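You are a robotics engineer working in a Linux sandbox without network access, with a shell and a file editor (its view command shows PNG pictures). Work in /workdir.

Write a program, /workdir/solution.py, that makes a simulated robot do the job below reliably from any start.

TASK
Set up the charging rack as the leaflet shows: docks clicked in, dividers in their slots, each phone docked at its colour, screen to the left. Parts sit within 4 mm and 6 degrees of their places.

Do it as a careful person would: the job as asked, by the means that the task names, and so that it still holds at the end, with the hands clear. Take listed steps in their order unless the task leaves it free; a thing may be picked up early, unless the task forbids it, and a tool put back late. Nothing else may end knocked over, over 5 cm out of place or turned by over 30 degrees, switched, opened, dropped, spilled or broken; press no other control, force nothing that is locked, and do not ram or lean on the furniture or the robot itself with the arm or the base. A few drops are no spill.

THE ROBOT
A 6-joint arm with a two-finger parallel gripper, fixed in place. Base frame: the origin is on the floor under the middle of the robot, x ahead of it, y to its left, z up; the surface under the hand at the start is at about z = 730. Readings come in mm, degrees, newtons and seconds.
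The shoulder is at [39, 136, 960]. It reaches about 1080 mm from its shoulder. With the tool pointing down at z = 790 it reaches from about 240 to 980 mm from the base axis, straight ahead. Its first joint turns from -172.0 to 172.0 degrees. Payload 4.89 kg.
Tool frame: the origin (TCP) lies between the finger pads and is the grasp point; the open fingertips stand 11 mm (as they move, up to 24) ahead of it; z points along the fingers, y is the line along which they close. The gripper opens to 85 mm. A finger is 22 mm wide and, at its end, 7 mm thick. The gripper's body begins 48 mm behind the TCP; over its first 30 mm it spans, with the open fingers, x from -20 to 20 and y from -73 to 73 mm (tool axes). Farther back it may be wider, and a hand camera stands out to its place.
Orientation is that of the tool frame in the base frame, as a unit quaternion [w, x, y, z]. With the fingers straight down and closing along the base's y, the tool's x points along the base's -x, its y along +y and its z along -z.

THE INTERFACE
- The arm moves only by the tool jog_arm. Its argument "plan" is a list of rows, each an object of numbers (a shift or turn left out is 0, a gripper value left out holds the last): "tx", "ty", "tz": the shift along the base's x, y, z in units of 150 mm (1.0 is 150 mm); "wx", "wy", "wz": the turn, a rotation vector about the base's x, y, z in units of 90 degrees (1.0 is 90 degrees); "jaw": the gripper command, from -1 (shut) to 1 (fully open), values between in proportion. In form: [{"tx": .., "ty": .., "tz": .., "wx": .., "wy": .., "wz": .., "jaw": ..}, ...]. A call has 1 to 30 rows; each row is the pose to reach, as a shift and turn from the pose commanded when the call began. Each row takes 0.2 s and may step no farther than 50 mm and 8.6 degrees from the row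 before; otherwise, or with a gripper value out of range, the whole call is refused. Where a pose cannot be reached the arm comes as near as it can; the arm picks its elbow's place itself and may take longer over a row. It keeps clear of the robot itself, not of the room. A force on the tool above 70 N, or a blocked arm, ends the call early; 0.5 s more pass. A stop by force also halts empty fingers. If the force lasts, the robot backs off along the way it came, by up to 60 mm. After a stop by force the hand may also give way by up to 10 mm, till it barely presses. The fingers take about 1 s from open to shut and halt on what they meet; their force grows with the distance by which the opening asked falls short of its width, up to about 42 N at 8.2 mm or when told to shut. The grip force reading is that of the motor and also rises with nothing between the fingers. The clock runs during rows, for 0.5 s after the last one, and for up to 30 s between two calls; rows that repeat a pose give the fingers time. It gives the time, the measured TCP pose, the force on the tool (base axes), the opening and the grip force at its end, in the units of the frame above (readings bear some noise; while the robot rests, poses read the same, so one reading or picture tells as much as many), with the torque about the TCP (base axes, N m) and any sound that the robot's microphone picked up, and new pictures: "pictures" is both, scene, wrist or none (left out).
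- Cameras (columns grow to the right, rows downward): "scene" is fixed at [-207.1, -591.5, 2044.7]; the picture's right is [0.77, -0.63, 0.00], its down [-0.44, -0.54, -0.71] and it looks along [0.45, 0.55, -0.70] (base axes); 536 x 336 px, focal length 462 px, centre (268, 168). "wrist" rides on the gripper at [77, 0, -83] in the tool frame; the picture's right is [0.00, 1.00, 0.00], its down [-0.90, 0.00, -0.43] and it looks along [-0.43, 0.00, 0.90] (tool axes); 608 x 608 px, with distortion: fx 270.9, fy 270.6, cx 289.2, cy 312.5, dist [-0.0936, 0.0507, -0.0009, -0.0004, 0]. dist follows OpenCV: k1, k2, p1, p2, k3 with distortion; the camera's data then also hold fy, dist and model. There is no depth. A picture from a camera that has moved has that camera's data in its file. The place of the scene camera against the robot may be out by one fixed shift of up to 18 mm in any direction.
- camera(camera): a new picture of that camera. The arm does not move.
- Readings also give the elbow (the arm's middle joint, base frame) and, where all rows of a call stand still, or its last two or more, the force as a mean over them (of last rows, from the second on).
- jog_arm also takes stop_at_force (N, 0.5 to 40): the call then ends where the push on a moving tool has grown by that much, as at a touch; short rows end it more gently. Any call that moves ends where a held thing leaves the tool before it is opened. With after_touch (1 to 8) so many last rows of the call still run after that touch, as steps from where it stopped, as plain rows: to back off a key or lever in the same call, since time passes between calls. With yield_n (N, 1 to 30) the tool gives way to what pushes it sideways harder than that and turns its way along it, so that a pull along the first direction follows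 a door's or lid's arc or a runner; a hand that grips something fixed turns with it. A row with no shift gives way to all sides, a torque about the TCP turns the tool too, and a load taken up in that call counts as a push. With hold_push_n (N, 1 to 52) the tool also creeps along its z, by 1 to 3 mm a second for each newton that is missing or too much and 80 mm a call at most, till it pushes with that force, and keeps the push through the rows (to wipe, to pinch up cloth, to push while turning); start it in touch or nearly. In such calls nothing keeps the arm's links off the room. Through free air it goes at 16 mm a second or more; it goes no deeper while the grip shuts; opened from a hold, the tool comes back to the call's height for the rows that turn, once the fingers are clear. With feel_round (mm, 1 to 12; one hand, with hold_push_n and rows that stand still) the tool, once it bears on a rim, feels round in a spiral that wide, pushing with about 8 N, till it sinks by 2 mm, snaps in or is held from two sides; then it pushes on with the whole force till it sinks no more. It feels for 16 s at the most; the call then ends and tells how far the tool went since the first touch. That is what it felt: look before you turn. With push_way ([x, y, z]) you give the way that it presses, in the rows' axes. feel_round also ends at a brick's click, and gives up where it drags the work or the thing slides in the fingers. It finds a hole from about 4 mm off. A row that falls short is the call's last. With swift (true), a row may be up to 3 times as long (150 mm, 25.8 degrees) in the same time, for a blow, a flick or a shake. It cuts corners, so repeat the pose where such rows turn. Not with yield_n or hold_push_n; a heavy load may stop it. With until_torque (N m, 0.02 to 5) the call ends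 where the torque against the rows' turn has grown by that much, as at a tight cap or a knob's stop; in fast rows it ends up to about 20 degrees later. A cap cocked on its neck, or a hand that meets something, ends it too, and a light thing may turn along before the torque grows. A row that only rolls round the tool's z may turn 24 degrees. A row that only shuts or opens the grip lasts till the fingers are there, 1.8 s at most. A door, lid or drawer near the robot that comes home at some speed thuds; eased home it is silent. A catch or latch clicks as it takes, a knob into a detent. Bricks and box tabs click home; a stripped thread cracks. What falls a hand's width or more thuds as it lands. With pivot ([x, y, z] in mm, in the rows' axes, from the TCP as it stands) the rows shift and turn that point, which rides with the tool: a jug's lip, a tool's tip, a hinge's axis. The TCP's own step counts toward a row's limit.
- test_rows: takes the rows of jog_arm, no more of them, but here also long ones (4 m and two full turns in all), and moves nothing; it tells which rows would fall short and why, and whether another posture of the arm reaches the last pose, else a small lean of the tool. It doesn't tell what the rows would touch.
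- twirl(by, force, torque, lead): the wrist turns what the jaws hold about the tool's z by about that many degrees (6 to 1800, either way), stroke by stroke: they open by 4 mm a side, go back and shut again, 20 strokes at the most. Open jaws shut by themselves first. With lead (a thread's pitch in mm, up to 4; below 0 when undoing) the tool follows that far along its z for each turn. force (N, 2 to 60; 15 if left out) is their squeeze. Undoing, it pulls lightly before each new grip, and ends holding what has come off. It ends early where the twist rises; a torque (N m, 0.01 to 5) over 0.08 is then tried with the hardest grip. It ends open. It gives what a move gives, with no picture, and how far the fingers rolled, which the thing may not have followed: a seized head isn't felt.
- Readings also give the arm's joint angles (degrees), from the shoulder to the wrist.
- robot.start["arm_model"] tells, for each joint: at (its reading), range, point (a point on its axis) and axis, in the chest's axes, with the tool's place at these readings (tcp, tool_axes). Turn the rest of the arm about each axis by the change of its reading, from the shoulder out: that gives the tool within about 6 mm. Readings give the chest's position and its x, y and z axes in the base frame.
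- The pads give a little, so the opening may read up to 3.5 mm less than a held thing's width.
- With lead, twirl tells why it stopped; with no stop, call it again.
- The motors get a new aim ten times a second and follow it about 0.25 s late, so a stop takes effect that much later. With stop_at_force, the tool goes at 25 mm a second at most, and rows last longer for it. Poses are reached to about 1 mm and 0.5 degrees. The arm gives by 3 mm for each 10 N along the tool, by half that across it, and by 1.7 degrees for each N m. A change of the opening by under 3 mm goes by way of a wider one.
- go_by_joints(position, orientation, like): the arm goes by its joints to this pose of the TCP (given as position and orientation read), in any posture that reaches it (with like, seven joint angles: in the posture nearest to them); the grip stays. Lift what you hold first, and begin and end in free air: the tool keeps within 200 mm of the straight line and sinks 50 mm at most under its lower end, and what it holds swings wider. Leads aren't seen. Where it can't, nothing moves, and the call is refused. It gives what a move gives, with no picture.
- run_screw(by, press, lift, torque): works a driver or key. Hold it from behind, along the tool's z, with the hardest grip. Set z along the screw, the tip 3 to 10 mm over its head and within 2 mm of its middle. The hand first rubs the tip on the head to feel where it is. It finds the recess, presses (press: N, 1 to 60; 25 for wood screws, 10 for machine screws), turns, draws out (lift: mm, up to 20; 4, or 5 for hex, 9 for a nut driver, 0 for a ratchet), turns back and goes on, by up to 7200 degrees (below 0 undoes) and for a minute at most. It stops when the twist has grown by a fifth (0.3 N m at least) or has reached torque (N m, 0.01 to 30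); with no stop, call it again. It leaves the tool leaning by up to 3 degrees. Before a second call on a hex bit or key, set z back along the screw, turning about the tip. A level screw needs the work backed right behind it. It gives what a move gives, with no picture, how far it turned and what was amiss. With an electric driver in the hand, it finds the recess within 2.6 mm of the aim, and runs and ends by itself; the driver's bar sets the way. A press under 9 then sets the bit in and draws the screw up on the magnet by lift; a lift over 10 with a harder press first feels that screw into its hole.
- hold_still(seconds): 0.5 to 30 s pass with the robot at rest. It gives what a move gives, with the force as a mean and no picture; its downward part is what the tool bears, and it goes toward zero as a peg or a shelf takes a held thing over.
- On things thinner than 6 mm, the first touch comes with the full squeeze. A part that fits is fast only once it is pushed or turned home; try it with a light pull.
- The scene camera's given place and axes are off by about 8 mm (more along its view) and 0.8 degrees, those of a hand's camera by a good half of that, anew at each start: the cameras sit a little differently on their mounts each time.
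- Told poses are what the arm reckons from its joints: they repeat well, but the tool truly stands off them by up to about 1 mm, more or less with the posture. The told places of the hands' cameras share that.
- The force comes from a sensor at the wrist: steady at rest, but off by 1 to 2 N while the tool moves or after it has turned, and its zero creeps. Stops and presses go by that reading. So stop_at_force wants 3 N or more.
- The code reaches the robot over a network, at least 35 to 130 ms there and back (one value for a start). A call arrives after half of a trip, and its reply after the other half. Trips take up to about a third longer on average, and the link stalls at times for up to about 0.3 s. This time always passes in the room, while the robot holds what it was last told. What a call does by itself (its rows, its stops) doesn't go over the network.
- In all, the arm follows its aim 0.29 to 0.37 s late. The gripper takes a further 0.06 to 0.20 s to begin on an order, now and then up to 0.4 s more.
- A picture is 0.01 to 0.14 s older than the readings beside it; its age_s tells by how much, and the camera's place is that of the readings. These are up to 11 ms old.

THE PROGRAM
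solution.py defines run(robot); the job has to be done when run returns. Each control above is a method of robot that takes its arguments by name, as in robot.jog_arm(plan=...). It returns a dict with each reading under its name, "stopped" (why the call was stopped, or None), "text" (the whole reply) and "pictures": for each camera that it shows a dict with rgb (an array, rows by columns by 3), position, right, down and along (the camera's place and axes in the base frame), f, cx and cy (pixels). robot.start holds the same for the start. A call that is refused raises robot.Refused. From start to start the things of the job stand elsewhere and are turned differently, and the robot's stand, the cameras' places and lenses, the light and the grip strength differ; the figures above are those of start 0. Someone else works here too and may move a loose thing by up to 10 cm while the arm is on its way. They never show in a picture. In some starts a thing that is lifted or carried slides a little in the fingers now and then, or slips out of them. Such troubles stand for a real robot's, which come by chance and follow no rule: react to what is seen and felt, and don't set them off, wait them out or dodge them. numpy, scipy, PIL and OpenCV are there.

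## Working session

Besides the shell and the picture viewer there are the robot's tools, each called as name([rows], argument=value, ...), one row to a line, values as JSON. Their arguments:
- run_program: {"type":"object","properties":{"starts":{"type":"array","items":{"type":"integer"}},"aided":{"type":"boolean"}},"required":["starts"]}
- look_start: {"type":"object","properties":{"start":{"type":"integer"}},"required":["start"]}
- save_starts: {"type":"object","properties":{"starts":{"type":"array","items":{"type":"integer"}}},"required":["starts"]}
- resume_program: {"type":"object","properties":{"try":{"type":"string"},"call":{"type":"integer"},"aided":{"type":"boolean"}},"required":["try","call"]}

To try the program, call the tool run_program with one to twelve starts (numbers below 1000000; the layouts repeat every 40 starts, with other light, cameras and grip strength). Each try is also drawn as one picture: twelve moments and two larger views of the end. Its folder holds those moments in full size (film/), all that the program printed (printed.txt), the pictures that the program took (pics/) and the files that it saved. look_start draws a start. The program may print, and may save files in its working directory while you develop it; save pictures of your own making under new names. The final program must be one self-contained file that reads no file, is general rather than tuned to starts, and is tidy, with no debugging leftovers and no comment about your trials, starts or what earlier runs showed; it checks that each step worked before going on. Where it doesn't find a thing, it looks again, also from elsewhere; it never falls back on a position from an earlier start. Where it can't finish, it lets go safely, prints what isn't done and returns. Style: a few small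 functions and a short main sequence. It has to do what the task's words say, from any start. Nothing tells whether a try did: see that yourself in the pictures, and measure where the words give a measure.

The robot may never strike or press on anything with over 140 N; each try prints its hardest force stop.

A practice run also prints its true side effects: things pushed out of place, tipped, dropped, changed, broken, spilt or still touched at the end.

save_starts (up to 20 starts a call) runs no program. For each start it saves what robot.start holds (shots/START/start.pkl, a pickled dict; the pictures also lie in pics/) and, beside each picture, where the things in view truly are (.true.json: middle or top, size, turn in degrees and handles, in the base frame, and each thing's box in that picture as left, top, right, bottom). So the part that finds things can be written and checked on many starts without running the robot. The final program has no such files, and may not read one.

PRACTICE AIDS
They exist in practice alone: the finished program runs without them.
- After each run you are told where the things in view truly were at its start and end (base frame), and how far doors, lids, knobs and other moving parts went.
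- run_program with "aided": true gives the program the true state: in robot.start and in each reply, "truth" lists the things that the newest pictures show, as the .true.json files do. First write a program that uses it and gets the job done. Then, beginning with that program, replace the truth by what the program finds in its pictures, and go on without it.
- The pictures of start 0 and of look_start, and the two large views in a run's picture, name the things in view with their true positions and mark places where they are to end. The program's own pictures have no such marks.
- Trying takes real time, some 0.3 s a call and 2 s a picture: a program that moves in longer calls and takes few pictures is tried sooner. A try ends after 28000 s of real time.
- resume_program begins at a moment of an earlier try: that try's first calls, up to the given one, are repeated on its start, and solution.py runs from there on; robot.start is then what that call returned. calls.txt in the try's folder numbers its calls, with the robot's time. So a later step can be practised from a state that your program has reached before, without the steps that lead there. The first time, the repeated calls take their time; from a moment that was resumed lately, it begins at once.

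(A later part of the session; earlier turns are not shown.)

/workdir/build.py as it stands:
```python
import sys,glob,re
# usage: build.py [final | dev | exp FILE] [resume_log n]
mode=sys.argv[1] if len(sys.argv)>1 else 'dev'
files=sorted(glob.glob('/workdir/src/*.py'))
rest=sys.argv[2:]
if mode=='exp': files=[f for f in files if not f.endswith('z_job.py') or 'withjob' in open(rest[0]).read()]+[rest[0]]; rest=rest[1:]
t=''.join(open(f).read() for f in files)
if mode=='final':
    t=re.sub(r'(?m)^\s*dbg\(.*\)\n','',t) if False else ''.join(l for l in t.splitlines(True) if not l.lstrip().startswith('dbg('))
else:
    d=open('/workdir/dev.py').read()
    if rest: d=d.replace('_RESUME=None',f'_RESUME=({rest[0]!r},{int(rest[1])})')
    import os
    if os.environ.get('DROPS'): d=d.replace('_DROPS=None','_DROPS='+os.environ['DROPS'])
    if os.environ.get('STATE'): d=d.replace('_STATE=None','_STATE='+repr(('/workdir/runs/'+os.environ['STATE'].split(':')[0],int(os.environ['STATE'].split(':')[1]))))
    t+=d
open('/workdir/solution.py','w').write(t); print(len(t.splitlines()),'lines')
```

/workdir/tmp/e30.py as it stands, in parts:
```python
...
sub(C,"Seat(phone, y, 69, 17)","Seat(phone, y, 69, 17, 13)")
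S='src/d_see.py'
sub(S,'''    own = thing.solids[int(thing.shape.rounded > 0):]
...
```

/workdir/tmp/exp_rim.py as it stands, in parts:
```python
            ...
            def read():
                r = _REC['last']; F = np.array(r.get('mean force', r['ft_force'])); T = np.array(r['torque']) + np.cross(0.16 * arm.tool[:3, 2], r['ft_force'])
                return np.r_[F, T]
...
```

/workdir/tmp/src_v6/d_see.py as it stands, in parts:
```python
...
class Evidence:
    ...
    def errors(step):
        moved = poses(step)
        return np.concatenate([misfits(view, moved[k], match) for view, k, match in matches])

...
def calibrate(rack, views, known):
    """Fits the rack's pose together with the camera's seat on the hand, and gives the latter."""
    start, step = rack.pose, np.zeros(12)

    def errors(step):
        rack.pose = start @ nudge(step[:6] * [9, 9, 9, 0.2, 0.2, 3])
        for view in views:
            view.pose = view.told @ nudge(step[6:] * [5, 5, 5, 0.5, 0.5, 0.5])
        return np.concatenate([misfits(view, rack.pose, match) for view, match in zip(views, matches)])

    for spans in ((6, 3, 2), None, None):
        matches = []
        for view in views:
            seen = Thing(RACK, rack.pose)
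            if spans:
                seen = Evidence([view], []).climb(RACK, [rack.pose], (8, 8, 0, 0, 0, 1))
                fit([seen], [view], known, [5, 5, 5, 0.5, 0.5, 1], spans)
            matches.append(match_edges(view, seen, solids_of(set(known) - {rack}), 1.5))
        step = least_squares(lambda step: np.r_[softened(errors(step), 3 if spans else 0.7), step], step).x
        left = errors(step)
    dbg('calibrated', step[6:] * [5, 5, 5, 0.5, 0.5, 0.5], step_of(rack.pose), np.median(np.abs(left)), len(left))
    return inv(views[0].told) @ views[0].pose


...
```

View /workdir/runs/024_start57/film.png

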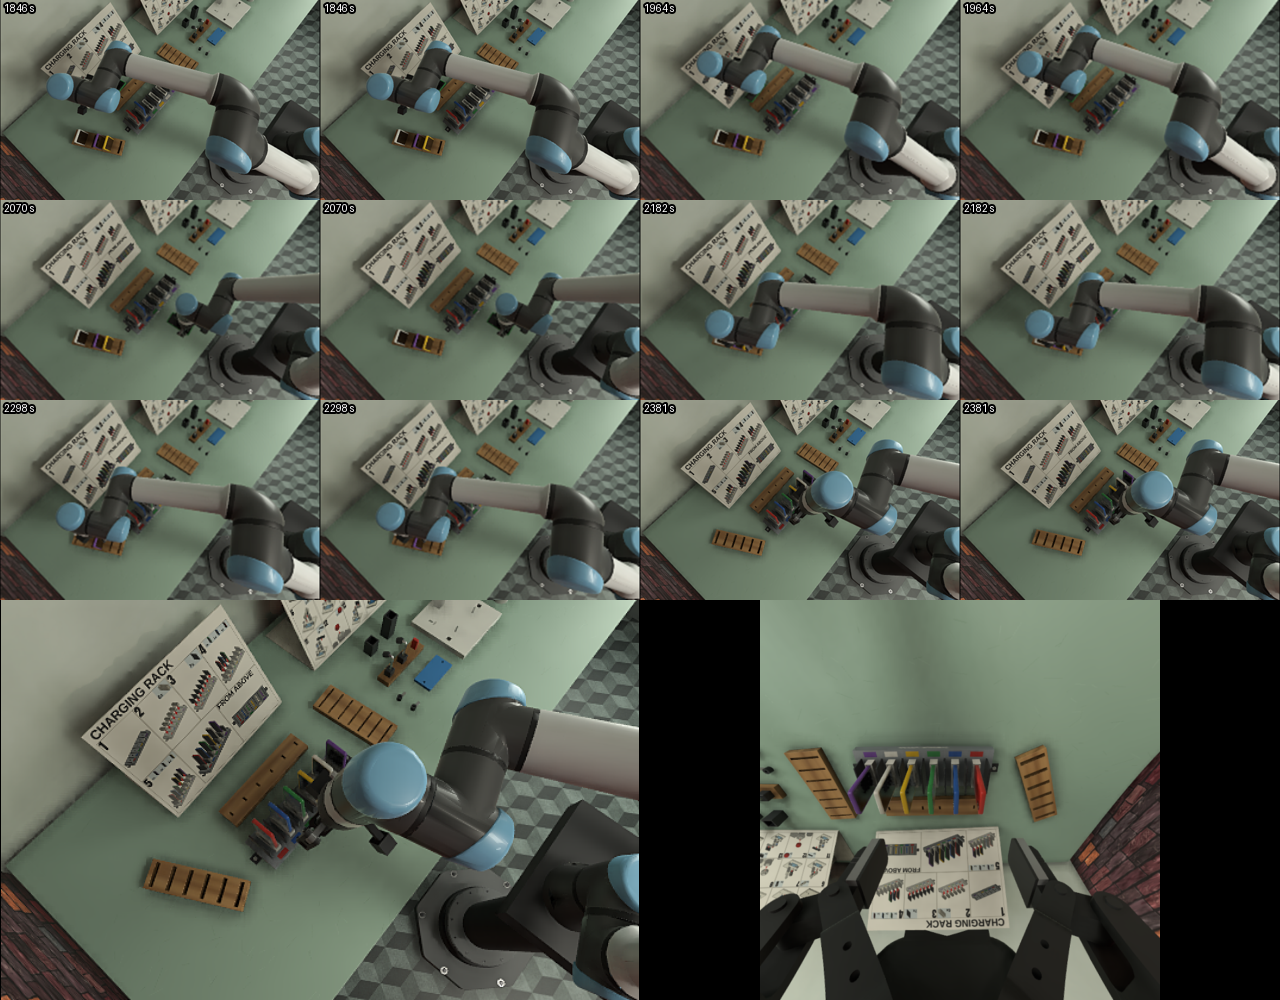

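resume_program(try="022_start159", call=641, aided=true)

```text
start 159: the program ran to its end; ended at 2203 s after 117 calls; force stops 0; side effects: none; picture: runs/025_start159/film.png
truly, at the start (base frame, mm): black divider middle [463.0, 31.0, 766.0], turned -2.0 degrees; black divider middle [495.0, 30.0, 766.0], turned -2.0 degrees; black divider middle [527.0, 29.0, 766.0], turned -2.0 degrees; black divider middle [559.0, 28.0, 766.0], turned -2.0 degrees; black divider middle [591.0, 27.0, 766.0], turned -2.0 degrees; black divider middle [623.0, 26.0, 766.0], turned -2.0 degrees; black divider middle [655.0, 25.0, 766.0], turned -2.0 degrees; small red phone middle [726.0, 619.0, 796.0], turned -15.0 degrees; small blue phone middle [605.0, 651.0, 796.0], turned -15.0 degrees; small green phone middle [808.0, 597.0, 796.0], turned -15.0 degrees; small yellow phone middle [645.0, 640.0, 796.0], turned -15.0 degrees; small white phone middle [767.0, 608.0, 796.0], turned -15.0 degrees; small purple phone middle [686.0, 629.0, 796.0], turned -15.0 degrees; white dock middle [747.0, 481.0, 747.0], turned 30.0 degrees; white dock middle [668.0, 401.0, 756.0], turned -90.0 degrees; white dock middle [668.0, 351.0, 756.0], turned -90.0 degrees
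truly, at the end (base frame, mm): black divider middle [580.0, 471.0, 770.0], turned -90.0 degrees; black divider middle [580.0, 419.0, 770.0], turned 90.0 degrees; black divider middle [580.0, 369.0, 770.0], turned 90.0 degrees; black divider middle [580.0, 320.0, 770.0], turned 90.0 degrees; black divider middle [580.0, 270.0, 770.0], turned 90.0 degrees; black divider middle [580.0, 220.0, 770.0], turned -90.0 degrees; black divider middle [580.0, 170.0, 770.0], turned 90.0 degrees; small red phone middle [580.0, 445.0, 820.0], turned -90.0 degrees; small blue phone middle [580.0, 395.0, 820.0], turned -90.0 degrees; small green phone middle [580.0, 345.0, 820.0], turned -90.0 degrees; small yellow phone middle [580.0, 295.0, 820.0], turned -90.0 degrees; small white phone middle [580.0, 245.0, 820.0], turned -90.0 degrees; small purple phone middle [580.0, 195.0, 820.0], turned -90.0 degrees; white dock middle [580.0, 445.0, 759.0], turned 90.0 degrees; white dock middle [580.0, 295.0, 759.0], turned -90.0 degrees; white dock middle [580.0, 245.0, 759.0], turned -90.0 degrees
Looking again: the green phone was not to be gripped where it lay
The rack is set up.
```

```bash
cd /workdir; grep  "TROUBLE\|draw\|grasp\|gripped" runs/025_start159/debug.txt | head -8 | cut -c1-200; python build.py final; python -m pyflakes solution.py 2>&1 | head; awk 'length>120' solution.py | head; grep -n "dbg\|left = \|best = " solution.py
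```

```text
[0 t=None cpu=51] drawing [-17.68  17.68   0.  ] [-90.   0.   0.]
[4 t=1880.4 cpu=52] drawn [-16.62  17.12  -0.03] 
[5 t=1881.7 cpu=52] TROUBLE the green phone was not to be gripped where it lay
[28 t=1935.0 cpu=90] grasp green phone [761.96 391.92 734.29] True 58.0 66.0 [ 0.   18.79 69.79] [89.48 44.86 -0.77] [ 90.01 -44.93  -0.01]
[34 t=1971.9 cpu=91] gripped 58.1 [ 0.64 -0.    0.63  0.   -0.04 -0.  ]
[47 t=2013.9 cpu=94] grasp yellow phone [644.48 640.29 795.1 ] True 9.0 25.0 [-0.    0.   56.49] [74.93  0.02  0.01] [0.02 0.01 0.07]
[53 t=2027.5 cpu=95] gripped 8.7 [ 0.13  0.    0.13  0.   -0.07  0.  ]
[65 t=2064.8 cpu=97] grasp white phone [766.8  607.47 795.11] True 9.0 25.0 [-3.73  0.   57.16] [75.29 10.02  0.01] [ 0.01 10.01  0.07]
1479 lines
python3.13: No module named pyflakes
193:        left = turn(z=bearing)[..., :3, 1]
698:        left = errors(step)
746:    best = merits.sum(1).argmax()
868:    best = max((part for part in merits if shares[part] > 0.35 and merits[part] > 100), key=merits.get, default=None)
```

```bash
cd /workdir; cat > tmp/e34.py <<'E'
from tmp.ed import *
S='src/d_see.py'
sub(S,"        left = errors(step)\n","        errors(step)   # leaves the rack and the views at the best fit\n")
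sub(S,", np.median(np.abs(left)), len(left))",")")
E
./py tmp/e34.py; python build.py final; cat > tmp/unused.py <<'E'
import ast,collections,re
t=open('/workdir/solution.py').read(); tree=ast.parse(t)
words=collections.Counter(re.findall(r'\w+',t))
for n in ast.walk(tree):
    if isinstance(n,(ast.FunctionDef,ast.ClassDef)) and words[n.name]<2: print('unused def',n.name)
    if isinstance(n,ast.FunctionDef):
        st={x.id for x in ast.walk(n) if isinstance(x,ast.Name) and isinstance(x.ctx,ast.Store)}|{a.arg for a in n.args.args}
        ld={x.id for x in ast.walk(n) if isinstance(x,ast.Name) and isinstance(x.ctx,ast.Load)}
        if st-ld-{'_','self'}: print(n.name,st-ld-{'_','self'})
for n in tree.body:
    if isinstance(n,ast.Assign):
        for x in ast.walk(n):
            if isinstance(x,ast.Name) and isinstance(x.ctx,ast.Store) and words[x.id]<2: print('unused',x.id)
for a in set(re.findall(r'self\.(\w+)',t)):
    if words[a]<2: print('attr',a)
E
python tmp/unused.py; python -c "import solution"; grep -n "open(\|pickle\|truth" solution.py; cp -r src tmp/src_v7; cp solution.py tmp/final_v7.py
```

```text
1479 lines
unused def run
angles {'y', 'x'}
```

run_program(starts=[321,322,323,325,328,330,334,337,341,346], aided=false)

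```text
start 321: the program ran to its end; ended at 1119 s after 414 calls; force stops 0; side effects: none; picture: runs/026_start321/film.png
truly, at the start (base frame, mm): black divider middle [470.0, -94.0, 766.0], turned 14.0 degrees; black divider middle [501.0, -87.0, 766.0], turned 14.0 degrees; black divider middle [532.0, -79.0, 766.0], turned 14.0 degrees; black divider middle [563.0, -72.0, 766.0], turned 14.0 degrees; black divider middle [594.0, -64.0, 766.0], turned 14.0 degrees; black divider middle [625.0, -56.0, 766.0], turned 14.0 degrees; black divider middle [656.0, -49.0, 766.0], turned 14.0 degrees; small red phone middle [582.0, 530.0, 796.0], turned -5.0 degrees; small blue phone middle [457.0, 540.0, 796.0], turned -5.0 degrees; small green phone middle [666.0, 523.0, 796.0], turned -5.0 degrees; small yellow phone middle [499.0, 536.0, 796.0], turned -5.0 degrees; small white phone middle [624.0, 526.0, 796.0], turned -5.0 degrees; small purple phone middle [541.0, 533.0, 796.0], turned -5.0 degrees; white dock middle [621.0, 437.0, 747.0], turned 83.0 degrees; white dock middle [701.0, 290.0, 756.0], turned -100.0 degrees; white dock middle [692.0, 241.0, 756.0], turned -100.0 degrees
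truly, at the end (base frame, mm): black divider middle [580.0, 71.0, 770.0], turned 90.0 degrees; black divider middle [580.0, 121.0, 770.0], turned 90.0 degrees; black divider middle [580.0, 170.0, 770.0], turned 90.0 degrees; black divider middle [580.0, 221.0, 770.0], turned 90.0 degrees; black divider middle [580.0, 270.0, 770.0], turned 90.0 degrees; black divider middle [580.0, 321.0, 770.0], turned 90.0 degrees; black divider middle [580.0, 370.0, 770.0], turned 90.0 degrees; small red phone middle [580.0, 345.0, 820.0], turned -91.0 degrees; small blue phone middle [580.0, 295.0, 820.0], turned -90.0 degrees; small green phone middle [580.0, 245.0, 820.0], turned -90.0 degrees; small yellow phone middle [580.0, 195.0, 820.0], turned -90.0 degrees; small white phone middle [580.0, 145.0, 820.0], turned -90.0 degrees; small purple phone middle [580.0, 95.0, 820.0], turned -90.0 degrees; white dock middle [580.0, 345.0, 759.0], turned 89.0 degrees; white dock middle [580.0, 295.0, 759.0], turned -90.0 degrees; white dock middle [580.0, 245.0, 759.0], turned -90.0 degrees
The rack is set up.

start 322: the program ran to its end; ended at 1405 s after 449 calls; force stops 0; side effects: none; picture: runs/026_start322/film.png
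truly, at the start (base frame, mm): black divider middle [561.0, 21.0, 766.0], turned 0.0 degrees; black divider middle [593.0, 22.0, 766.0], turned 0.0 degrees; black divider middle [625.0, 22.0, 766.0], turned 0.0 degrees; black divider middle [657.0, 22.0, 766.0], turned 0.0 degrees; black divider middle [689.0, 22.0, 766.0], turned 0.0 degrees; black divider middle [721.0, 22.0, 766.0], turned 0.0 degrees; black divider middle [753.0, 22.0, 766.0], turned 0.0 degrees; small red phone middle [799.0, 585.0, 796.0], turned 21.0 degrees; small blue phone middle [682.0, 539.0, 796.0], turned 21.0 degrees; small green phone middle [877.0, 616.0, 796.0], turned 21.0 degrees; small yellow phone middle [721.0, 554.0, 796.0], turned 21.0 degrees; small white phone middle [838.0, 600.0, 796.0], turned 21.0 degrees; small purple phone middle [760.0, 570.0, 796.0], turned 21.0 degrees; white dock middle [821.0, 403.0, 748.0], turned -40.0 degrees; white dock middle [808.0, 313.0, 756.0], turned -82.0 degrees; white dock middle [815.0, 264.0, 756.0], turned -82.0 degrees
truly, at the end (base frame, mm): black divider middle [680.0, 320.0, 770.0], turned 90.0 degrees; black divider middle [680.0, 219.0, 770.0], turned 90.0 degrees; black divider middle [680.0, 120.0, 770.0], turned 90.0 degrees; black divider middle [680.0, 170.0, 770.0], turned 90.0 degrees; black divider middle [680.0, 270.0, 770.0], turned 90.0 degrees; black divider middle [680.0, 369.0, 770.0], turned 90.0 degrees; black divider middle [680.0, 420.0, 770.0], turned 90.0 degrees; small red phone middle [680.0, 395.0, 820.0], turned -90.0 degrees; small blue phone middle [680.0, 345.0, 820.0], turned -90.0 degrees; small green phone middle [680.0, 295.0, 820.0], turned -90.0 degrees; small yellow phone middle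 [680.0, 245.0, 820.0], turned -90.0 degrees; small white phone middle [680.0, 195.0, 820.0], turned -90.0 degrees; small purple phone middle [680.0, 145.0, 820.0], turned -90.0 degrees; white dock middle [680.0, 145.0, 759.0], turned 90.0 degrees; white dock middle [680.0, 345.0, 759.0], turned -90.0 degrees; white dock middle [680.0, 295.0, 759.0], turned -90.0 degrees
Looking again: the dock has been laid over
The rack is set up.

start 323: the program ran to its end; ended at 1071 s after 408 calls; force stops 0; side effects: none; picture: runs/026_start323/film.png
truly, at the start (base frame, mm): black divider middle [682.0, 46.0, 766.0], turned 26.0 degrees; black divider middle [711.0, 60.0, 766.0], turned 26.0 degrees; black divider middle [740.0, 74.0, 766.0], turned 26.0 degrees; black divider middle [769.0, 88.0, 766.0], turned 26.0 degrees; black divider middle [797.0, 102.0, 766.0], turned 26.0 degrees; black divider middle [826.0, 116.0, 766.0], turned 26.0 degrees; black divider middle [855.0, 130.0, 766.0], turned 26.0 degrees; small red phone middle [699.0, 689.0, 796.0], turned -5.0 degrees; small blue phone middle [573.0, 699.0, 796.0], turned -5.0 degrees; small green phone middle [782.0, 682.0, 796.0], turned -5.0 degrees; small yellow phone middle [615.0, 696.0, 796.0], turned -5.0 degrees; small white phone middle [741.0, 685.0, 796.0], turned -5.0 degrees; small purple phone middle [657.0, 692.0, 796.0], turned -5.0 degrees; white dock middle [815.0, 592.0, 747.0], turned -4.0 degrees; white dock middle [786.0, 480.0, 756.0], turned -91.0 degrees; white dock middle [785.0, 430.0, 756.0], turned -91.0 degrees
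truly, at the end (base frame, mm): black divider middle [680.0, 219.0, 770.0], turned 90.0 degrees; black divider middle [680.0, 271.0, 770.0], turned 90.0 degrees; black divider middle [680.0, 320.0, 770.0], turned 90.0 degrees; black divider middle [680.0, 370.0, 770.0], turned 90.0 degrees; black divider middle [680.0, 419.0, 770.0], turned 90.0 degrees; black divider middle [680.0, 470.0, 770.0], turned 90.0 degrees; black divider middle [680.0, 520.0, 770.0], turned 90.0 degrees; small red phone middle [680.0, 495.0, 820.0], turned -90.0 degrees; small blue phone middle [680.0, 445.0, 820.0], turned -90.0 degrees; small green phone middle [680.0, 395.0, 820.0], turned -90.0 degrees; small yellow phone middle [680.0, 345.0, 820.0], turned -90.0 degrees; small white phone middle [680.0, 295.0, 820.0], turned -90.0 degrees; small purple phone middle [680.0, 245.0, 820.0], turned -90.0 degrees; white dock middle [680.0, 495.0, 759.0], turned -90.0 degrees; white dock middle [680.0, 395.0, 759.0], turned -90.0 degrees; white dock middle [680.0, 345.0, 759.0], turned -90.0 degrees
The rack is set up.

start 325: the program ran to its end; ended at 1097 s after 409 calls; force stops 0; side effects: none; picture: runs/026_start325/film.png
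truly, at the start (base frame, mm): black divider middle [594.0, 27.0, 766.0], turned 19.0 degrees; black divider middle [624.0, 37.0, 766.0], turned 19.0 degrees; black divider middle [655.0, 47.0, 766.0], turned 19.0 degrees; black divider middle [685.0, 57.0, 766.0], turned 19.0 degrees; black divider middle [715.0, 67.0, 766.0], turned 19.0 degrees; black divider middle [746.0, 77.0, 766.0], turned 19.0 degrees; black divider middle [776.0, 88.0, 766.0], turned 19.0 degrees; small red phone middle [585.0, 623.0, 796.0], turned 16.0 degrees; small blue phone middle [464.0, 589.0, 796.0], turned 16.0 degrees; small green phone middle [666.0, 645.0, 796.0], turned 16.0 degrees; small yellow phone middle [505.0, 600.0, 796.0], turned 16.0 degrees; small white phone middle [626.0, 634.0, 796.0], turned 16.0 degrees; small purple phone middle [545.0, 611.0, 796.0], turned 16.0 degrees; white dock middle [762.0, 477.0, 756.0], turned -103.0 degrees; white dock middle [750.0, 428.0, 756.0], turned -103.0 degrees; white dock middle [739.0, 379.0, 756.0], turned -103.0 degrees
truly, at the end (base frame, mm): black divider middle [580.0, 221.0, 770.0], turned 90.0 degrees; black divider middle [580.0, 269.0, 770.0], turned 90.0 degrees; black divider middle [580.0, 320.0, 770.0], turned 90.0 degrees; black divider middle [580.0, 369.0, 770.0], turned 90.0 degrees; black divider middle [580.0, 419.0, 770.0], turned 90.0 degrees; black divider middle [580.0, 469.0, 770.0], turned 90.0 degrees; black divider middle [580.0, 521.0, 770.0], turned 90.0 degrees; small red phone middle [580.0, 495.0, 820.0], turned -90.0 degrees; small blue phone middle [580.0, 445.0, 820.0], turned -90.0 degrees; small green phone middle [580.0, 395.0, 820.0], turned -90.0 degrees; small yellow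 phone middle [580.0, 345.0, 820.0], turned -90.0 degrees; small white phone middle [580.0, 295.0, 820.0], turned -90.0 degrees; small purple phone middle [580.0, 245.0, 820.0], turned -90.0 degrees; white dock middle [580.0, 445.0, 759.0], turned -90.0 degrees; white dock middle [580.0, 395.0, 759.0], turned -90.0 degrees; white dock middle [580.0, 345.0, 759.0], turned -90.0 degrees
The rack is set up.

start 328: the program ran to its end; ended at 1145 s after 411 calls; force stops 0; side effects: none; picture: runs/026_start328/film.png
truly, at the start (base frame, mm): black divider middle [477.0, 39.0, 766.0], turned -2.0 degrees; black divider middle [509.0, 38.0, 766.0], turned -2.0 degrees; black divider middle [541.0, 37.0, 766.0], turned -2.0 degrees; black divider middle [573.0, 36.0, 766.0], turned -2.0 degrees; black divider middle [605.0, 35.0, 766.0], turned -2.0 degrees; black divider middle [637.0, 35.0, 766.0], turned -2.0 degrees; black divider middle [669.0, 34.0, 766.0], turned -2.0 degrees; small red phone middle [627.0, 614.0, 796.0], turned -12.0 degrees; small blue phone middle [504.0, 640.0, 796.0], turned -12.0 degrees; small green phone middle [709.0, 597.0, 796.0], turned -12.0 degrees; small yellow phone middle [545.0, 632.0, 796.0], turned -12.0 degrees; small white phone middle [668.0, 606.0, 796.0], turned -12.0 degrees; small purple phone middle [586.0, 623.0, 796.0], turned -12.0 degrees; white dock middle [746.0, 479.0, 747.0], turned 117.0 degrees; white dock middle [698.0, 330.0, 756.0], turned -79.0 degrees; white dock middle [708.0, 281.0, 756.0], turned -79.0 degrees
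truly, at the end (base frame, mm): black divider middle [580.0, 470.0, 770.0], turned 90.0 degrees; black divider middle [580.0, 419.0, 770.0], turned 90.0 degrees; black divider middle [580.0, 370.0, 770.0], turned 90.0 degrees; black divider middle [580.0, 320.0, 770.0], turned 90.0 degrees; black divider middle [580.0, 269.0, 770.0], turned 90.0 degrees; black divider middle [580.0, 219.0, 770.0], turned 90.0 degrees; black divider middle [580.0, 170.0, 770.0], turned 90.0 degrees; small red phone middle [580.0, 445.0, 820.0], turned -90.0 degrees; small blue phone middle [580.0, 395.0, 820.0], turned -90.0 degrees; small green phone middle [580.0, 345.0, 820.0], turned -90.0 degrees; small yellow phone middle [580.0, 295.0, 820.0], turned -90.0 degrees; small white phone middle [580.0, 245.0, 820.0], turned -90.0 degrees; small purple phone middle [580.0, 195.0, 820.0], turned -90.0 degrees; white dock middle [580.0, 445.0, 759.0], turned 90.0 degrees; white dock middle [580.0, 395.0, 759.0], turned -90.0 degrees; white dock middle [580.0, 345.0, 759.0], turned -90.0 degrees
The rack is set up.

start 330: the program ran to its end; ended at 1149 s after 419 calls; force stops 0; side effects: none; picture: runs/026_start330/film.png
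truly, at the start (base frame, mm): black divider middle [660.0, 39.0, 766.0], turned -4.0 degrees; black divider middle [692.0, 37.0, 766.0], turned -4.0 degrees; black divider middle [724.0, 35.0, 766.0], turned -4.0 degrees; black divider middle [756.0, 33.0, 766.0], turned -4.0 degrees; black divider middle [788.0, 30.0, 766.0], turned -4.0 degrees; black divider middle [820.0, 28.0, 766.0], turned -4.0 degrees; black divider middle [852.0, 26.0, 766.0], turned -4.0 degrees; small red phone middle [763.0, 609.0, 796.0], turned -4.0 degrees; small blue phone middle [637.0, 617.0, 796.0], turned -4.0 degrees; small green phone middle [847.0, 604.0, 796.0], turned -4.0 degrees; small yellow phone middle [679.0, 614.0, 796.0], turned -4.0 degrees; small white phone middle [805.0, 606.0, 796.0], turned -4.0 degrees; small purple phone middle [721.0, 612.0, 796.0], turned -4.0 degrees; white dock middle [751.0, 539.0, 739.0], turned -54.0 degrees; white dock middle [792.0, 446.0, 756.0], turned -77.0 degrees; white dock middle [803.0, 397.0, 756.0], turned -77.0 degrees
truly, at the end (base frame, mm): black divider middle [680.0, 470.0, 770.0], turned 90.0 degrees; black divider middle [680.0, 419.0, 770.0], turned 90.0 degrees; black divider middle [680.0, 369.0, 770.0], turned 90.0 degrees; black divider middle [680.0, 319.0, 770.0], turned 90.0 degrees; black divider middle [680.0, 270.0, 770.0], turned 90.0 degrees; black divider middle [680.0, 220.0, 770.0], turned 90.0 degrees; black divider middle [680.0, 170.0, 770.0], turned 90.0 degrees; small red phone middle [680.0, 445.0, 820.0], turned -90.0 degrees; small blue phone middle [680.0, 395.0, 820.0], turned -90.0 degrees; small green phone middle [680.0, 345.0, 820.0], turned -90.0 degrees; small yellow phone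 middle [680.0, 295.0, 820.0], turned -90.0 degrees; small white phone middle [680.0, 245.0, 820.0], turned -90.0 degrees; small purple phone middle [680.0, 195.0, 820.0], turned -90.0 degrees; white dock middle [680.0, 445.0, 759.0], turned -89.0 degrees; white dock middle [680.0, 345.0, 759.0], turned -90.0 degrees; white dock middle [680.0, 295.0, 759.0], turned -90.0 degrees
The rack is set up.

start 334: the program ran to its end; ended at 1110 s after 407 calls; force stops 0; side effects: none; picture: runs/026_start334/film.png
truly, at the start (base frame, mm): black divider middle [437.0, -26.0, 766.0], turned 1.0 degrees; black divider middle [469.0, -26.0, 766.0], turned 1.0 degrees; black divider middle [501.0, -26.0, 766.0], turned 1.0 degrees; black divider middle [533.0, -25.0, 766.0], turned 1.0 degrees; black divider middle [565.0, -25.0, 766.0], turned 1.0 degrees; black divider middle [597.0, -25.0, 766.0], turned 1.0 degrees; black divider middle [629.0, -24.0, 766.0], turned 1.0 degrees; small red phone middle [590.0, 510.0, 796.0], turned -25.0 degrees; small blue phone middle [477.0, 564.0, 796.0], turned -25.0 degrees; small green phone middle [666.0, 474.0, 796.0], turned -25.0 degrees; small yellow phone middle [515.0, 546.0, 796.0], turned -25.0 degrees; small white phone middle [628.0, 492.0, 796.0], turned -25.0 degrees; small purple phone middle [553.0, 528.0, 796.0], turned -25.0 degrees; white dock middle [710.0, 360.0, 756.0], turned -88.0 degrees; white dock middle [711.0, 310.0, 756.0], turned -88.0 degrees; white dock middle [713.0, 260.0, 756.0], turned -88.0 degrees
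truly, at the end (base frame, mm): black divider middle [580.0, 121.0, 770.0], turned -90.0 degrees; black divider middle [580.0, 169.0, 770.0], turned 90.0 degrees; black divider middle [580.0, 220.0, 770.0], turned 90.0 degrees; black divider middle [580.0, 270.0, 770.0], turned 90.0 degrees; black divider middle [580.0, 319.0, 770.0], turned 90.0 degrees; black divider middle [580.0, 369.0, 770.0], turned 90.0 degrees; black divider middle [580.0, 420.0, 770.0], turned 90.0 degrees; small red phone middle [580.0, 395.0, 820.0], turned -90.0 degrees; small blue phone middle [580.0, 345.0, 820.0], turned -90.0 degrees; small green phone middle [580.0, 295.0, 820.0], turned -90.0 degrees; small yellow phone middle [580.0, 245.0, 820.0], turned -90.0 degrees; small white phone middle [580.0, 195.0, 820.0], turned -90.0 degrees; small purple phone middle [580.0, 145.0, 820.0], turned -90.0 degrees; white dock middle [580.0, 345.0, 759.0], turned -90.0 degrees; white dock middle [580.0, 295.0, 759.0], turned -90.0 degrees; white dock middle [580.0, 245.0, 759.0], turned -90.0 degrees
The rack is set up.

start 337: the program ran to its end; ended at 1169 s after 413 calls; force stops 0; side effects: none; picture: runs/026_start337/film.png
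truly, at the start (base frame, mm): black divider middle [642.0, -72.0, 766.0], turned 4.0 degrees; black divider middle [674.0, -70.0, 766.0], turned 4.0 degrees; black divider middle [706.0, -67.0, 766.0], turned 4.0 degrees; black divider middle [738.0, -65.0, 766.0], turned 4.0 degrees; black divider middle [770.0, -62.0, 766.0], turned 4.0 degrees; black divider middle [801.0, -60.0, 766.0], turned 4.0 degrees; black divider middle [833.0, -57.0, 766.0], turned 4.0 degrees; small red phone middle [760.0, 542.0, 796.0], turned 28.0 degrees; small blue phone middle [648.0, 484.0, 796.0], turned 28.0 degrees; small green phone middle [834.0, 581.0, 796.0], turned 28.0 degrees; small yellow phone middle [685.0, 503.0, 796.0], turned 28.0 degrees; small white phone middle [797.0, 562.0, 796.0], turned 28.0 degrees; small purple phone middle [722.0, 523.0, 796.0], turned 28.0 degrees; white dock middle [843.0, 385.0, 747.0], turned -61.0 degrees; white dock middle [810.0, 295.0, 756.0], turned -90.0 degrees; white dock middle [810.0, 245.0, 756.0], turned -90.0 degrees
truly, at the end (base frame, mm): black divider middle [680.0, 69.0, 770.0], turned 90.0 degrees; black divider middle [680.0, 120.0, 770.0], turned 90.0 degrees; black divider middle [680.0, 170.0, 770.0], turned 90.0 degrees; black divider middle [680.0, 219.0, 770.0], turned 90.0 degrees; black divider middle [680.0, 269.0, 770.0], turned 90.0 degrees; black divider middle [680.0, 319.0, 770.0], turned 90.0 degrees; black divider middle [680.0, 369.0, 770.0], turned 90.0 degrees; small red phone middle [680.0, 345.0, 820.0], turned -90.0 degrees; small blue phone middle [680.0, 295.0, 820.0], turned -90.0 degrees; small green phone middle [680.0, 245.0, 820.0], turned -90.0 degrees; small yellow phone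 middle [680.0, 195.0, 820.0], turned -90.0 degrees; small white phone middle [680.0, 145.0, 820.0], turned -90.0 degrees; small purple phone middle [680.0, 95.0, 820.0], turned -90.0 degrees; white dock middle [680.0, 345.0, 759.0], turned -90.0 degrees; white dock middle [680.0, 195.0, 759.0], turned -90.0 degrees; white dock middle [680.0, 145.0, 759.0], turned -90.0 degrees
The rack is set up.

start 341: the program ran to its end; ended at 1119 s after 410 calls; force stops 0; side effects: none; picture: runs/026_start341/film.png
truly, at the start (base frame, mm): black divider middle [559.0, 26.0, 766.0], turned 21.0 degrees; black divider middle [589.0, 38.0, 766.0], turned 21.0 degrees; black divider middle [619.0, 49.0, 766.0], turned 21.0 degrees; black divider middle [648.0, 61.0, 766.0], turned 21.0 degrees; black divider middle [678.0, 72.0, 766.0], turned 21.0 degrees; black divider middle [708.0, 84.0, 766.0], turned 21.0 degrees; black divider middle [738.0, 96.0, 766.0], turned 21.0 degrees; small red phone middle [679.0, 654.0, 796.0], turned 4.0 degrees; small blue phone middle [553.0, 645.0, 796.0], turned 4.0 degrees; small green phone middle [762.0, 661.0, 796.0], turned 4.0 degrees; small yellow phone middle [595.0, 648.0, 796.0], turned 4.0 degrees; small white phone middle [720.0, 657.0, 796.0], turned 4.0 degrees; small purple phone middle [637.0, 651.0, 796.0], turned 4.0 degrees; white dock middle [779.0, 574.0, 756.0], turned -88.0 degrees; white dock middle [780.0, 524.0, 756.0], turned -88.0 degrees; white dock middle [782.0, 474.0, 756.0], turned -88.0 degrees
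truly, at the end (base frame, mm): black divider middle [630.0, 220.0, 770.0], turned 90.0 degrees; black divider middle [630.0, 269.0, 770.0], turned 90.0 degrees; black divider middle [630.0, 319.0, 770.0], turned 90.0 degrees; black divider middle [630.0, 369.0, 770.0], turned 90.0 degrees; black divider middle [630.0, 419.0, 770.0], turned 90.0 degrees; black divider middle [630.0, 470.0, 770.0], turned 90.0 degrees; black divider middle [630.0, 519.0, 770.0], turned 90.0 degrees; small red phone middle [630.0, 495.0, 820.0], turned -90.0 degrees; small blue phone middle [630.0, 445.0, 820.0], turned -90.0 degrees; small green phone middle [630.0, 395.0, 820.0], turned -90.0 degrees; small yellow phone middle [630.0, 345.0, 820.0], turned -90.0 degrees; small white phone middle [630.0, 295.0, 820.0], turned -90.0 degrees; small purple phone middle [630.0, 245.0, 820.0], turned -90.0 degrees; white dock middle [630.0, 445.0, 759.0], turned -90.0 degrees; white dock middle [630.0, 395.0, 759.0], turned -90.0 degrees; white dock middle [630.0, 345.0, 759.0], turned -90.0 degrees
The rack is set up.

start 346: the program ran to its end; ended at 1487 s after 528 calls; force stops 0; side effects: none; picture: runs/026_start346/film.png
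truly, at the start (base frame, mm): black divider middle [687.0, 68.0, 766.0], turned -28.0 degrees; black divider middle [715.0, 53.0, 766.0], turned -28.0 degrees; black divider middle [744.0, 38.0, 766.0], turned -28.0 degrees; black divider middle [772.0, 22.0, 766.0], turned -28.0 degrees; black divider middle [800.0, 7.0, 766.0], turned -28.0 degrees; black divider middle [828.0, -8.0, 766.0], turned -28.0 degrees; black divider middle [856.0, -23.0, 766.0], turned -28.0 degrees; small red phone middle [756.0, 606.0, 796.0], turned -13.0 degrees; small blue phone middle [633.0, 634.0, 796.0], turned -13.0 degrees; small green phone middle [838.0, 587.0, 796.0], turned -13.0 degrees; small yellow phone middle [674.0, 625.0, 796.0], turned -13.0 degrees; small white phone middle [797.0, 596.0, 796.0], turned -13.0 degrees; small purple phone middle [715.0, 615.0, 796.0], turned -13.0 degrees; white dock middle [775.0, 476.0, 747.0], turned 145.0 degrees; white dock middle [848.0, 392.0, 756.0], turned -84.0 degrees; white dock middle [854.0, 343.0, 756.0], turned -84.0 degrees
truly, at the end (base frame, mm): black divider middle [680.0, 470.0, 770.0], turned 90.0 degrees; black divider middle [680.0, 420.0, 770.0], turned 90.0 degrees; black divider middle [680.0, 370.0, 770.0], turned 90.0 degrees; black divider middle [680.0, 320.0, 770.0], turned -90.0 degrees; black divider middle [680.0, 270.0, 770.0], turned -90.0 degrees; black divider middle [680.0, 221.0, 770.0], turned 90.0 degrees; black divider middle [680.0, 170.0, 770.0], turned 90.0 degrees; small red phone middle [680.0, 445.0, 820.0], turned -90.0 degrees; small blue phone middle [680.0, 395.0, 820.0], turned -90.0 degrees; small green phone middle [680.0, 345.0, 820.0], turned -90.0 degrees; small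 yellow phone middle [680.0, 295.0, 820.0], turned -90.0 degrees; small white phone middle [680.0, 245.0, 820.0], turned -90.0 degrees; small purple phone middle [680.0, 195.0, 820.0], turned -89.0 degrees; white dock middle [680.0, 445.0, 759.0], turned 90.0 degrees; white dock middle [680.0, 395.0, 759.0], turned -90.0 degrees; white dock middle [680.0, 345.0, 759.0], turned -90.0 degrees
Looking again: the divider is not in the fingers
Looking again: the divider is not in the fingers
Looking again: the divider is not in the fingers
The rack is set up.
```

```bash
cd /workdir; cmp solution.py tmp/final_v7.py && echo same; ls runs/026_start321 runs/026_start321/film | head -40; ./py - <<'E'
import cv2,glob,numpy as np
ims=[]
for d in sorted(glob.glob('runs/026_start*')):
    im=cv2.imread(d+'/film.png'); c=im[700:880,800:1120]; c=cv2.resize(c,None,fx=1.6,fy=1.6,interpolation=cv2.INTER_CUBIC)
    cv2.putText(c,d[-3:],(5,22),0,0.7,(0,255,255),2); ims.append(c)
ims+=[np.zeros_like(ims[0])]*2
cv2.imwrite('tmp/ends.png',np.vstack([np.hstack(ims[k:k+3]) for k in range(0,12,3)]))
E
```

```text
same
runs/026_start321:
calls.txt
film
film.png
pics
printed.txt
solution.py

runs/026_start321/film:
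00_0s.png
01_47s.png
02_99s.png
03_144s.png
04_209s.png
05_261s.png
06_368s.png
07_462s.png
08_646s.png
09_892s.png
10_993s.png
11_1119s.png
```

View /workdir/tmp/ends.png

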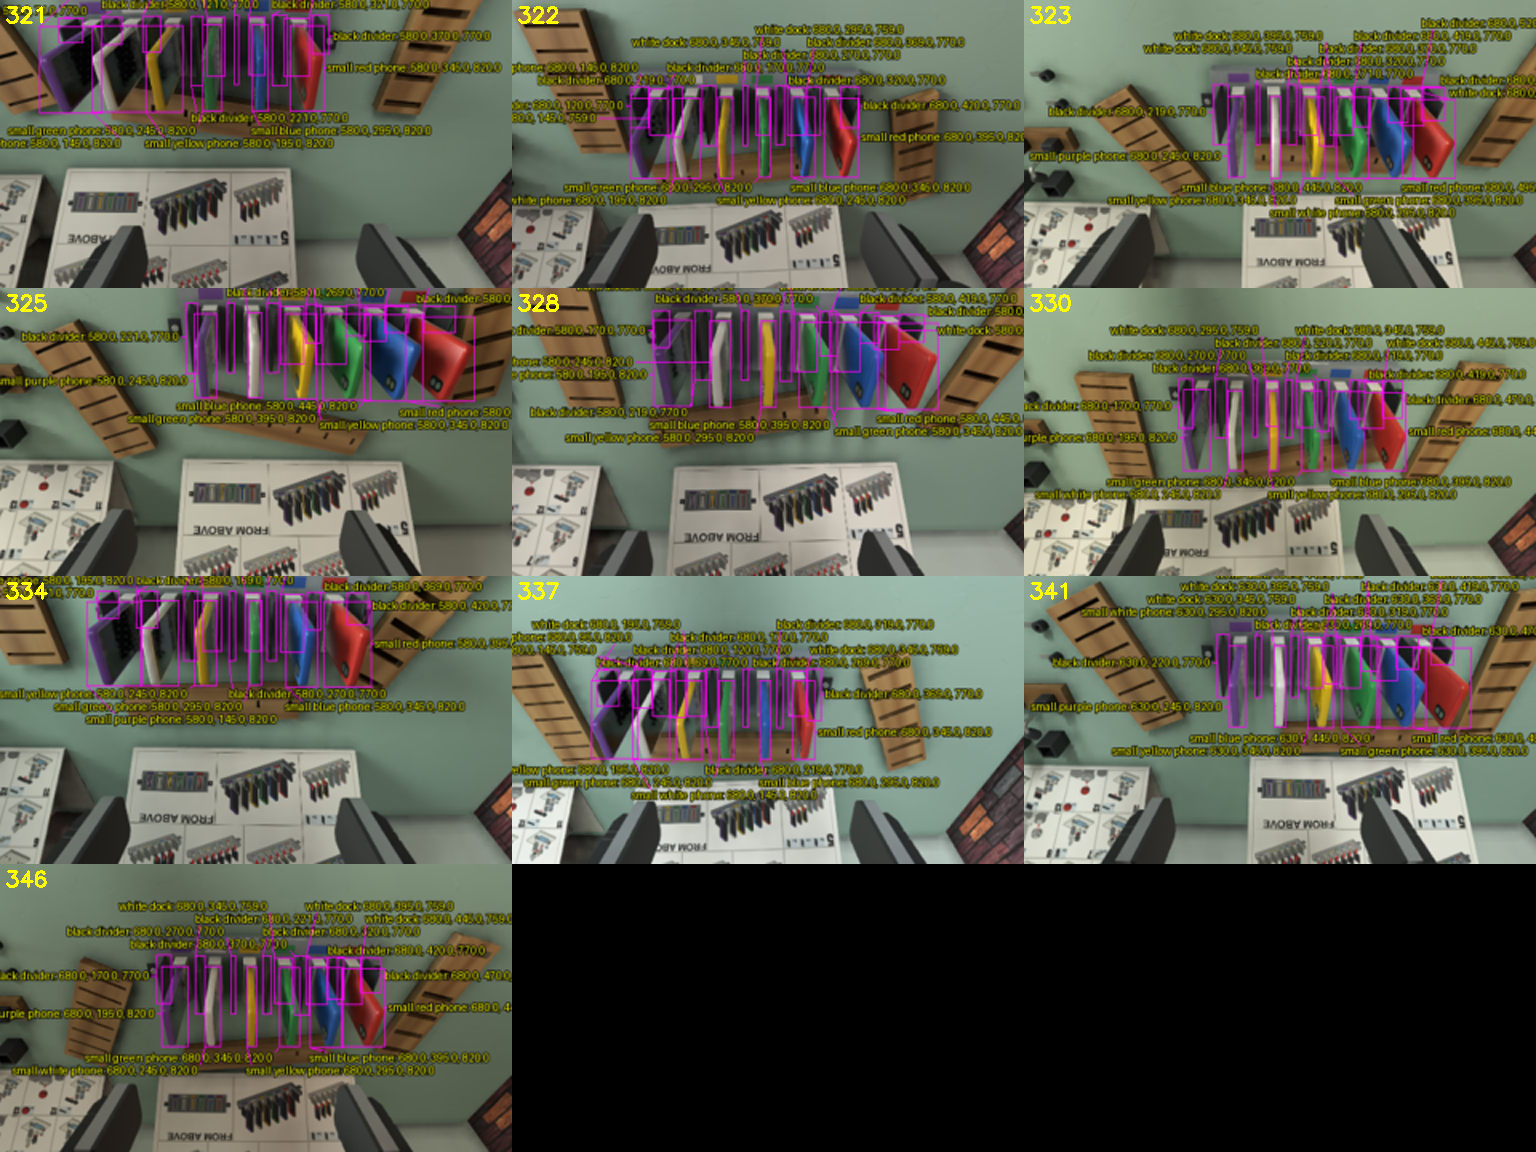

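```bash
cd /workdir; ls runs/026_start346/pics | grep png | tr '\n' ' ' | cut -c1-1500; echo; ./py - <<'E'
L=[l.split() for l in open('runs/026_start346/calls.txt')]
s=''.join('c' if 'camera' in l else '.' for l in L)
print(L[:2]); import re
for k in range(0,len(s),100): print(k,s[k:k+100])
L=[l.split() for l in open('runs/026_start322/calls.txt')]
s=''.join('c' if 'camera' in l else '.' for l in L); print(s[:120])
E
ls runs/026_start346/film
```

```text
000_scene.png 000_wrist.png 003_wrist.png 006_wrist.png 008_wrist.png 011_wrist.png 013_wrist.png 016_wrist.png 018_wrist.png 021_wrist.png 023_wrist.png 026_wrist.png 028_wrist.png 031_wrist.png 034_wrist.png 038_wrist.png 062_wrist.png 085_wrist.png 107_wrist.png 128_wrist.png 150_wrist.png 170_wrist.png 172_wrist.png 174_wrist.png 177_wrist.png 179_wrist.png 182_wrist.png 203_wrist.png 223_wrist.png 242_wrist.png 252_wrist.png 254_wrist.png 256_wrist.png 258_wrist.png 260_wrist.png 263_wrist.png 265_wrist.png 267_wrist.png 269_wrist.png 272_wrist.png 283_wrist.png 285_wrist.png 287_wrist.png 289_wrist.png 291_wrist.png 294_wrist.png 296_wrist.png 298_wrist.png 300_wrist.png 302_wrist.png 342_wrist.png 353_wrist.png 355_wrist.png 357_wrist.png 359_wrist.png 361_wrist.png 363_wrist.png 365_wrist.png 367_wrist.png 369_wrist.png 373_wrist.png 384_wrist.png 405_wrist.png 425_wrist.png 445_wrist.png 447_wrist.png 449_wrist.png 451_wrist.png 453_wrist.png 456_wrist.png 475_wrist.png 494_wrist.png 513_wrist.png 532_wrist.png 552_wrist.png 571_wrist.png 573_wrist.png 575_wrist.png 577_wrist.png 579_wrist.png 581_wrist.png 583_wrist.png 

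[['1', '1.3', 's', 'jog_arm'], ['2', '4.0', 's', 'jog_arm']]
0 ..c.c.c.c.c.c.c.c.c.c.c.c.c..c.................c.................c.................c................
100 .c..................c.................c.c.c.c.c..c.................c.................c..............
200 ...c........c.c.c.c.c.c.c.c.c..c.........c.c.c.c.c.c.c.c.c.c...................................c....
300 .....c.c.c.c.c.c.c.c.c..c..........c...................c..................c..................c.c.c.c
400 .c..c.................c.................c.................c.................c..................c....
500 ..............c.c.c.c.c.c.c.
..c.c.c.c.c.c.c.c.c.c.c.c.c..c.................c.................c.................c.................c..................
00_0s.png
01_51s.png
02_116s.png
03_163s.png
04_233s.png
05_327s.png
06_515s.png
07_721s.png
08_970s.png
09_1137s.png
10_1334s.png
11_1487s.png
```

```bash
cd /workdir; ./py - <<'E'
import cv2,numpy as np
ims=[]
for d,ns in (('346',(242,263,272,294,302,342,363,373)),('322',())):
    for n in ns:
        im=cv2.imread(f'runs/026_start{d}/pics/{n:03d}_wrist.png')[60:460,80:500]; im=np.uint8(255*(im/255)**0.75)
        cv2.putText(im,f'{d}:{n}',(5,22),0,0.7,(0,255,255),2); ims.append(im)
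cv2.imwrite('tmp/m.png',np.vstack([np.hstack(ims[k:k+4]) for k in (0,4)]))
E
sed -n 204,213p runs/026_start346/calls.txt | tr '\n' ';'; echo; sed -n 232,242p runs/026_start346/calls.txt | tr '\n' ';'; echo; sed -n 260,306p runs/026_start346/calls.txt | awk '{printf "%s:%s ",$1,$2}'
```

```text
204 534.2 s camera;205 536.1 s jog_arm;206 539.0 s jog_arm;207 540.5 s jog_arm;208 543.8 s jog_arm;209 545.1 s jog_arm;210 548.6 s jog_arm;211 550.5 s jog_arm;212 554.7 s jog_arm;213 554.8 s camera;
232 601.3 s camera;233 603.2 s jog_arm;234 606.1 s jog_arm;235 607.6 s jog_arm;236 611.1 s jog_arm;237 613.8 s jog_arm;238 615.1 s jog_arm;239 618.4 s jog_arm;240 620.3 s jog_arm;241 624.2 s jog_arm;242 624.3 s camera;
260:675.7 261:677.5 262:680.4 263:681.7 264:685.2 265:692.5 266:693.8 267:698.5 268:701.4 269:704.1 270:721.4 271:724.7 272:727.1 273:737.8 274:741.6 275:744.7 276:747.5 277:757.2 278:759.4 279:762.1 280:764.9 281:782.2 282:784.9 283:787.6 284:790.3 285:796.2 286:800.0 287:801.3 288:804.8 289:806.9 290:809.3 291:811.8 292:813.1 293:814.7 294:821.8 295:823.5 296:823.5 297:825.4 298:828.3 299:829.8 300:833.3 301:835.8 302:837.1 303:840.6 304:842.3 305:846.5 306:846.5 
```

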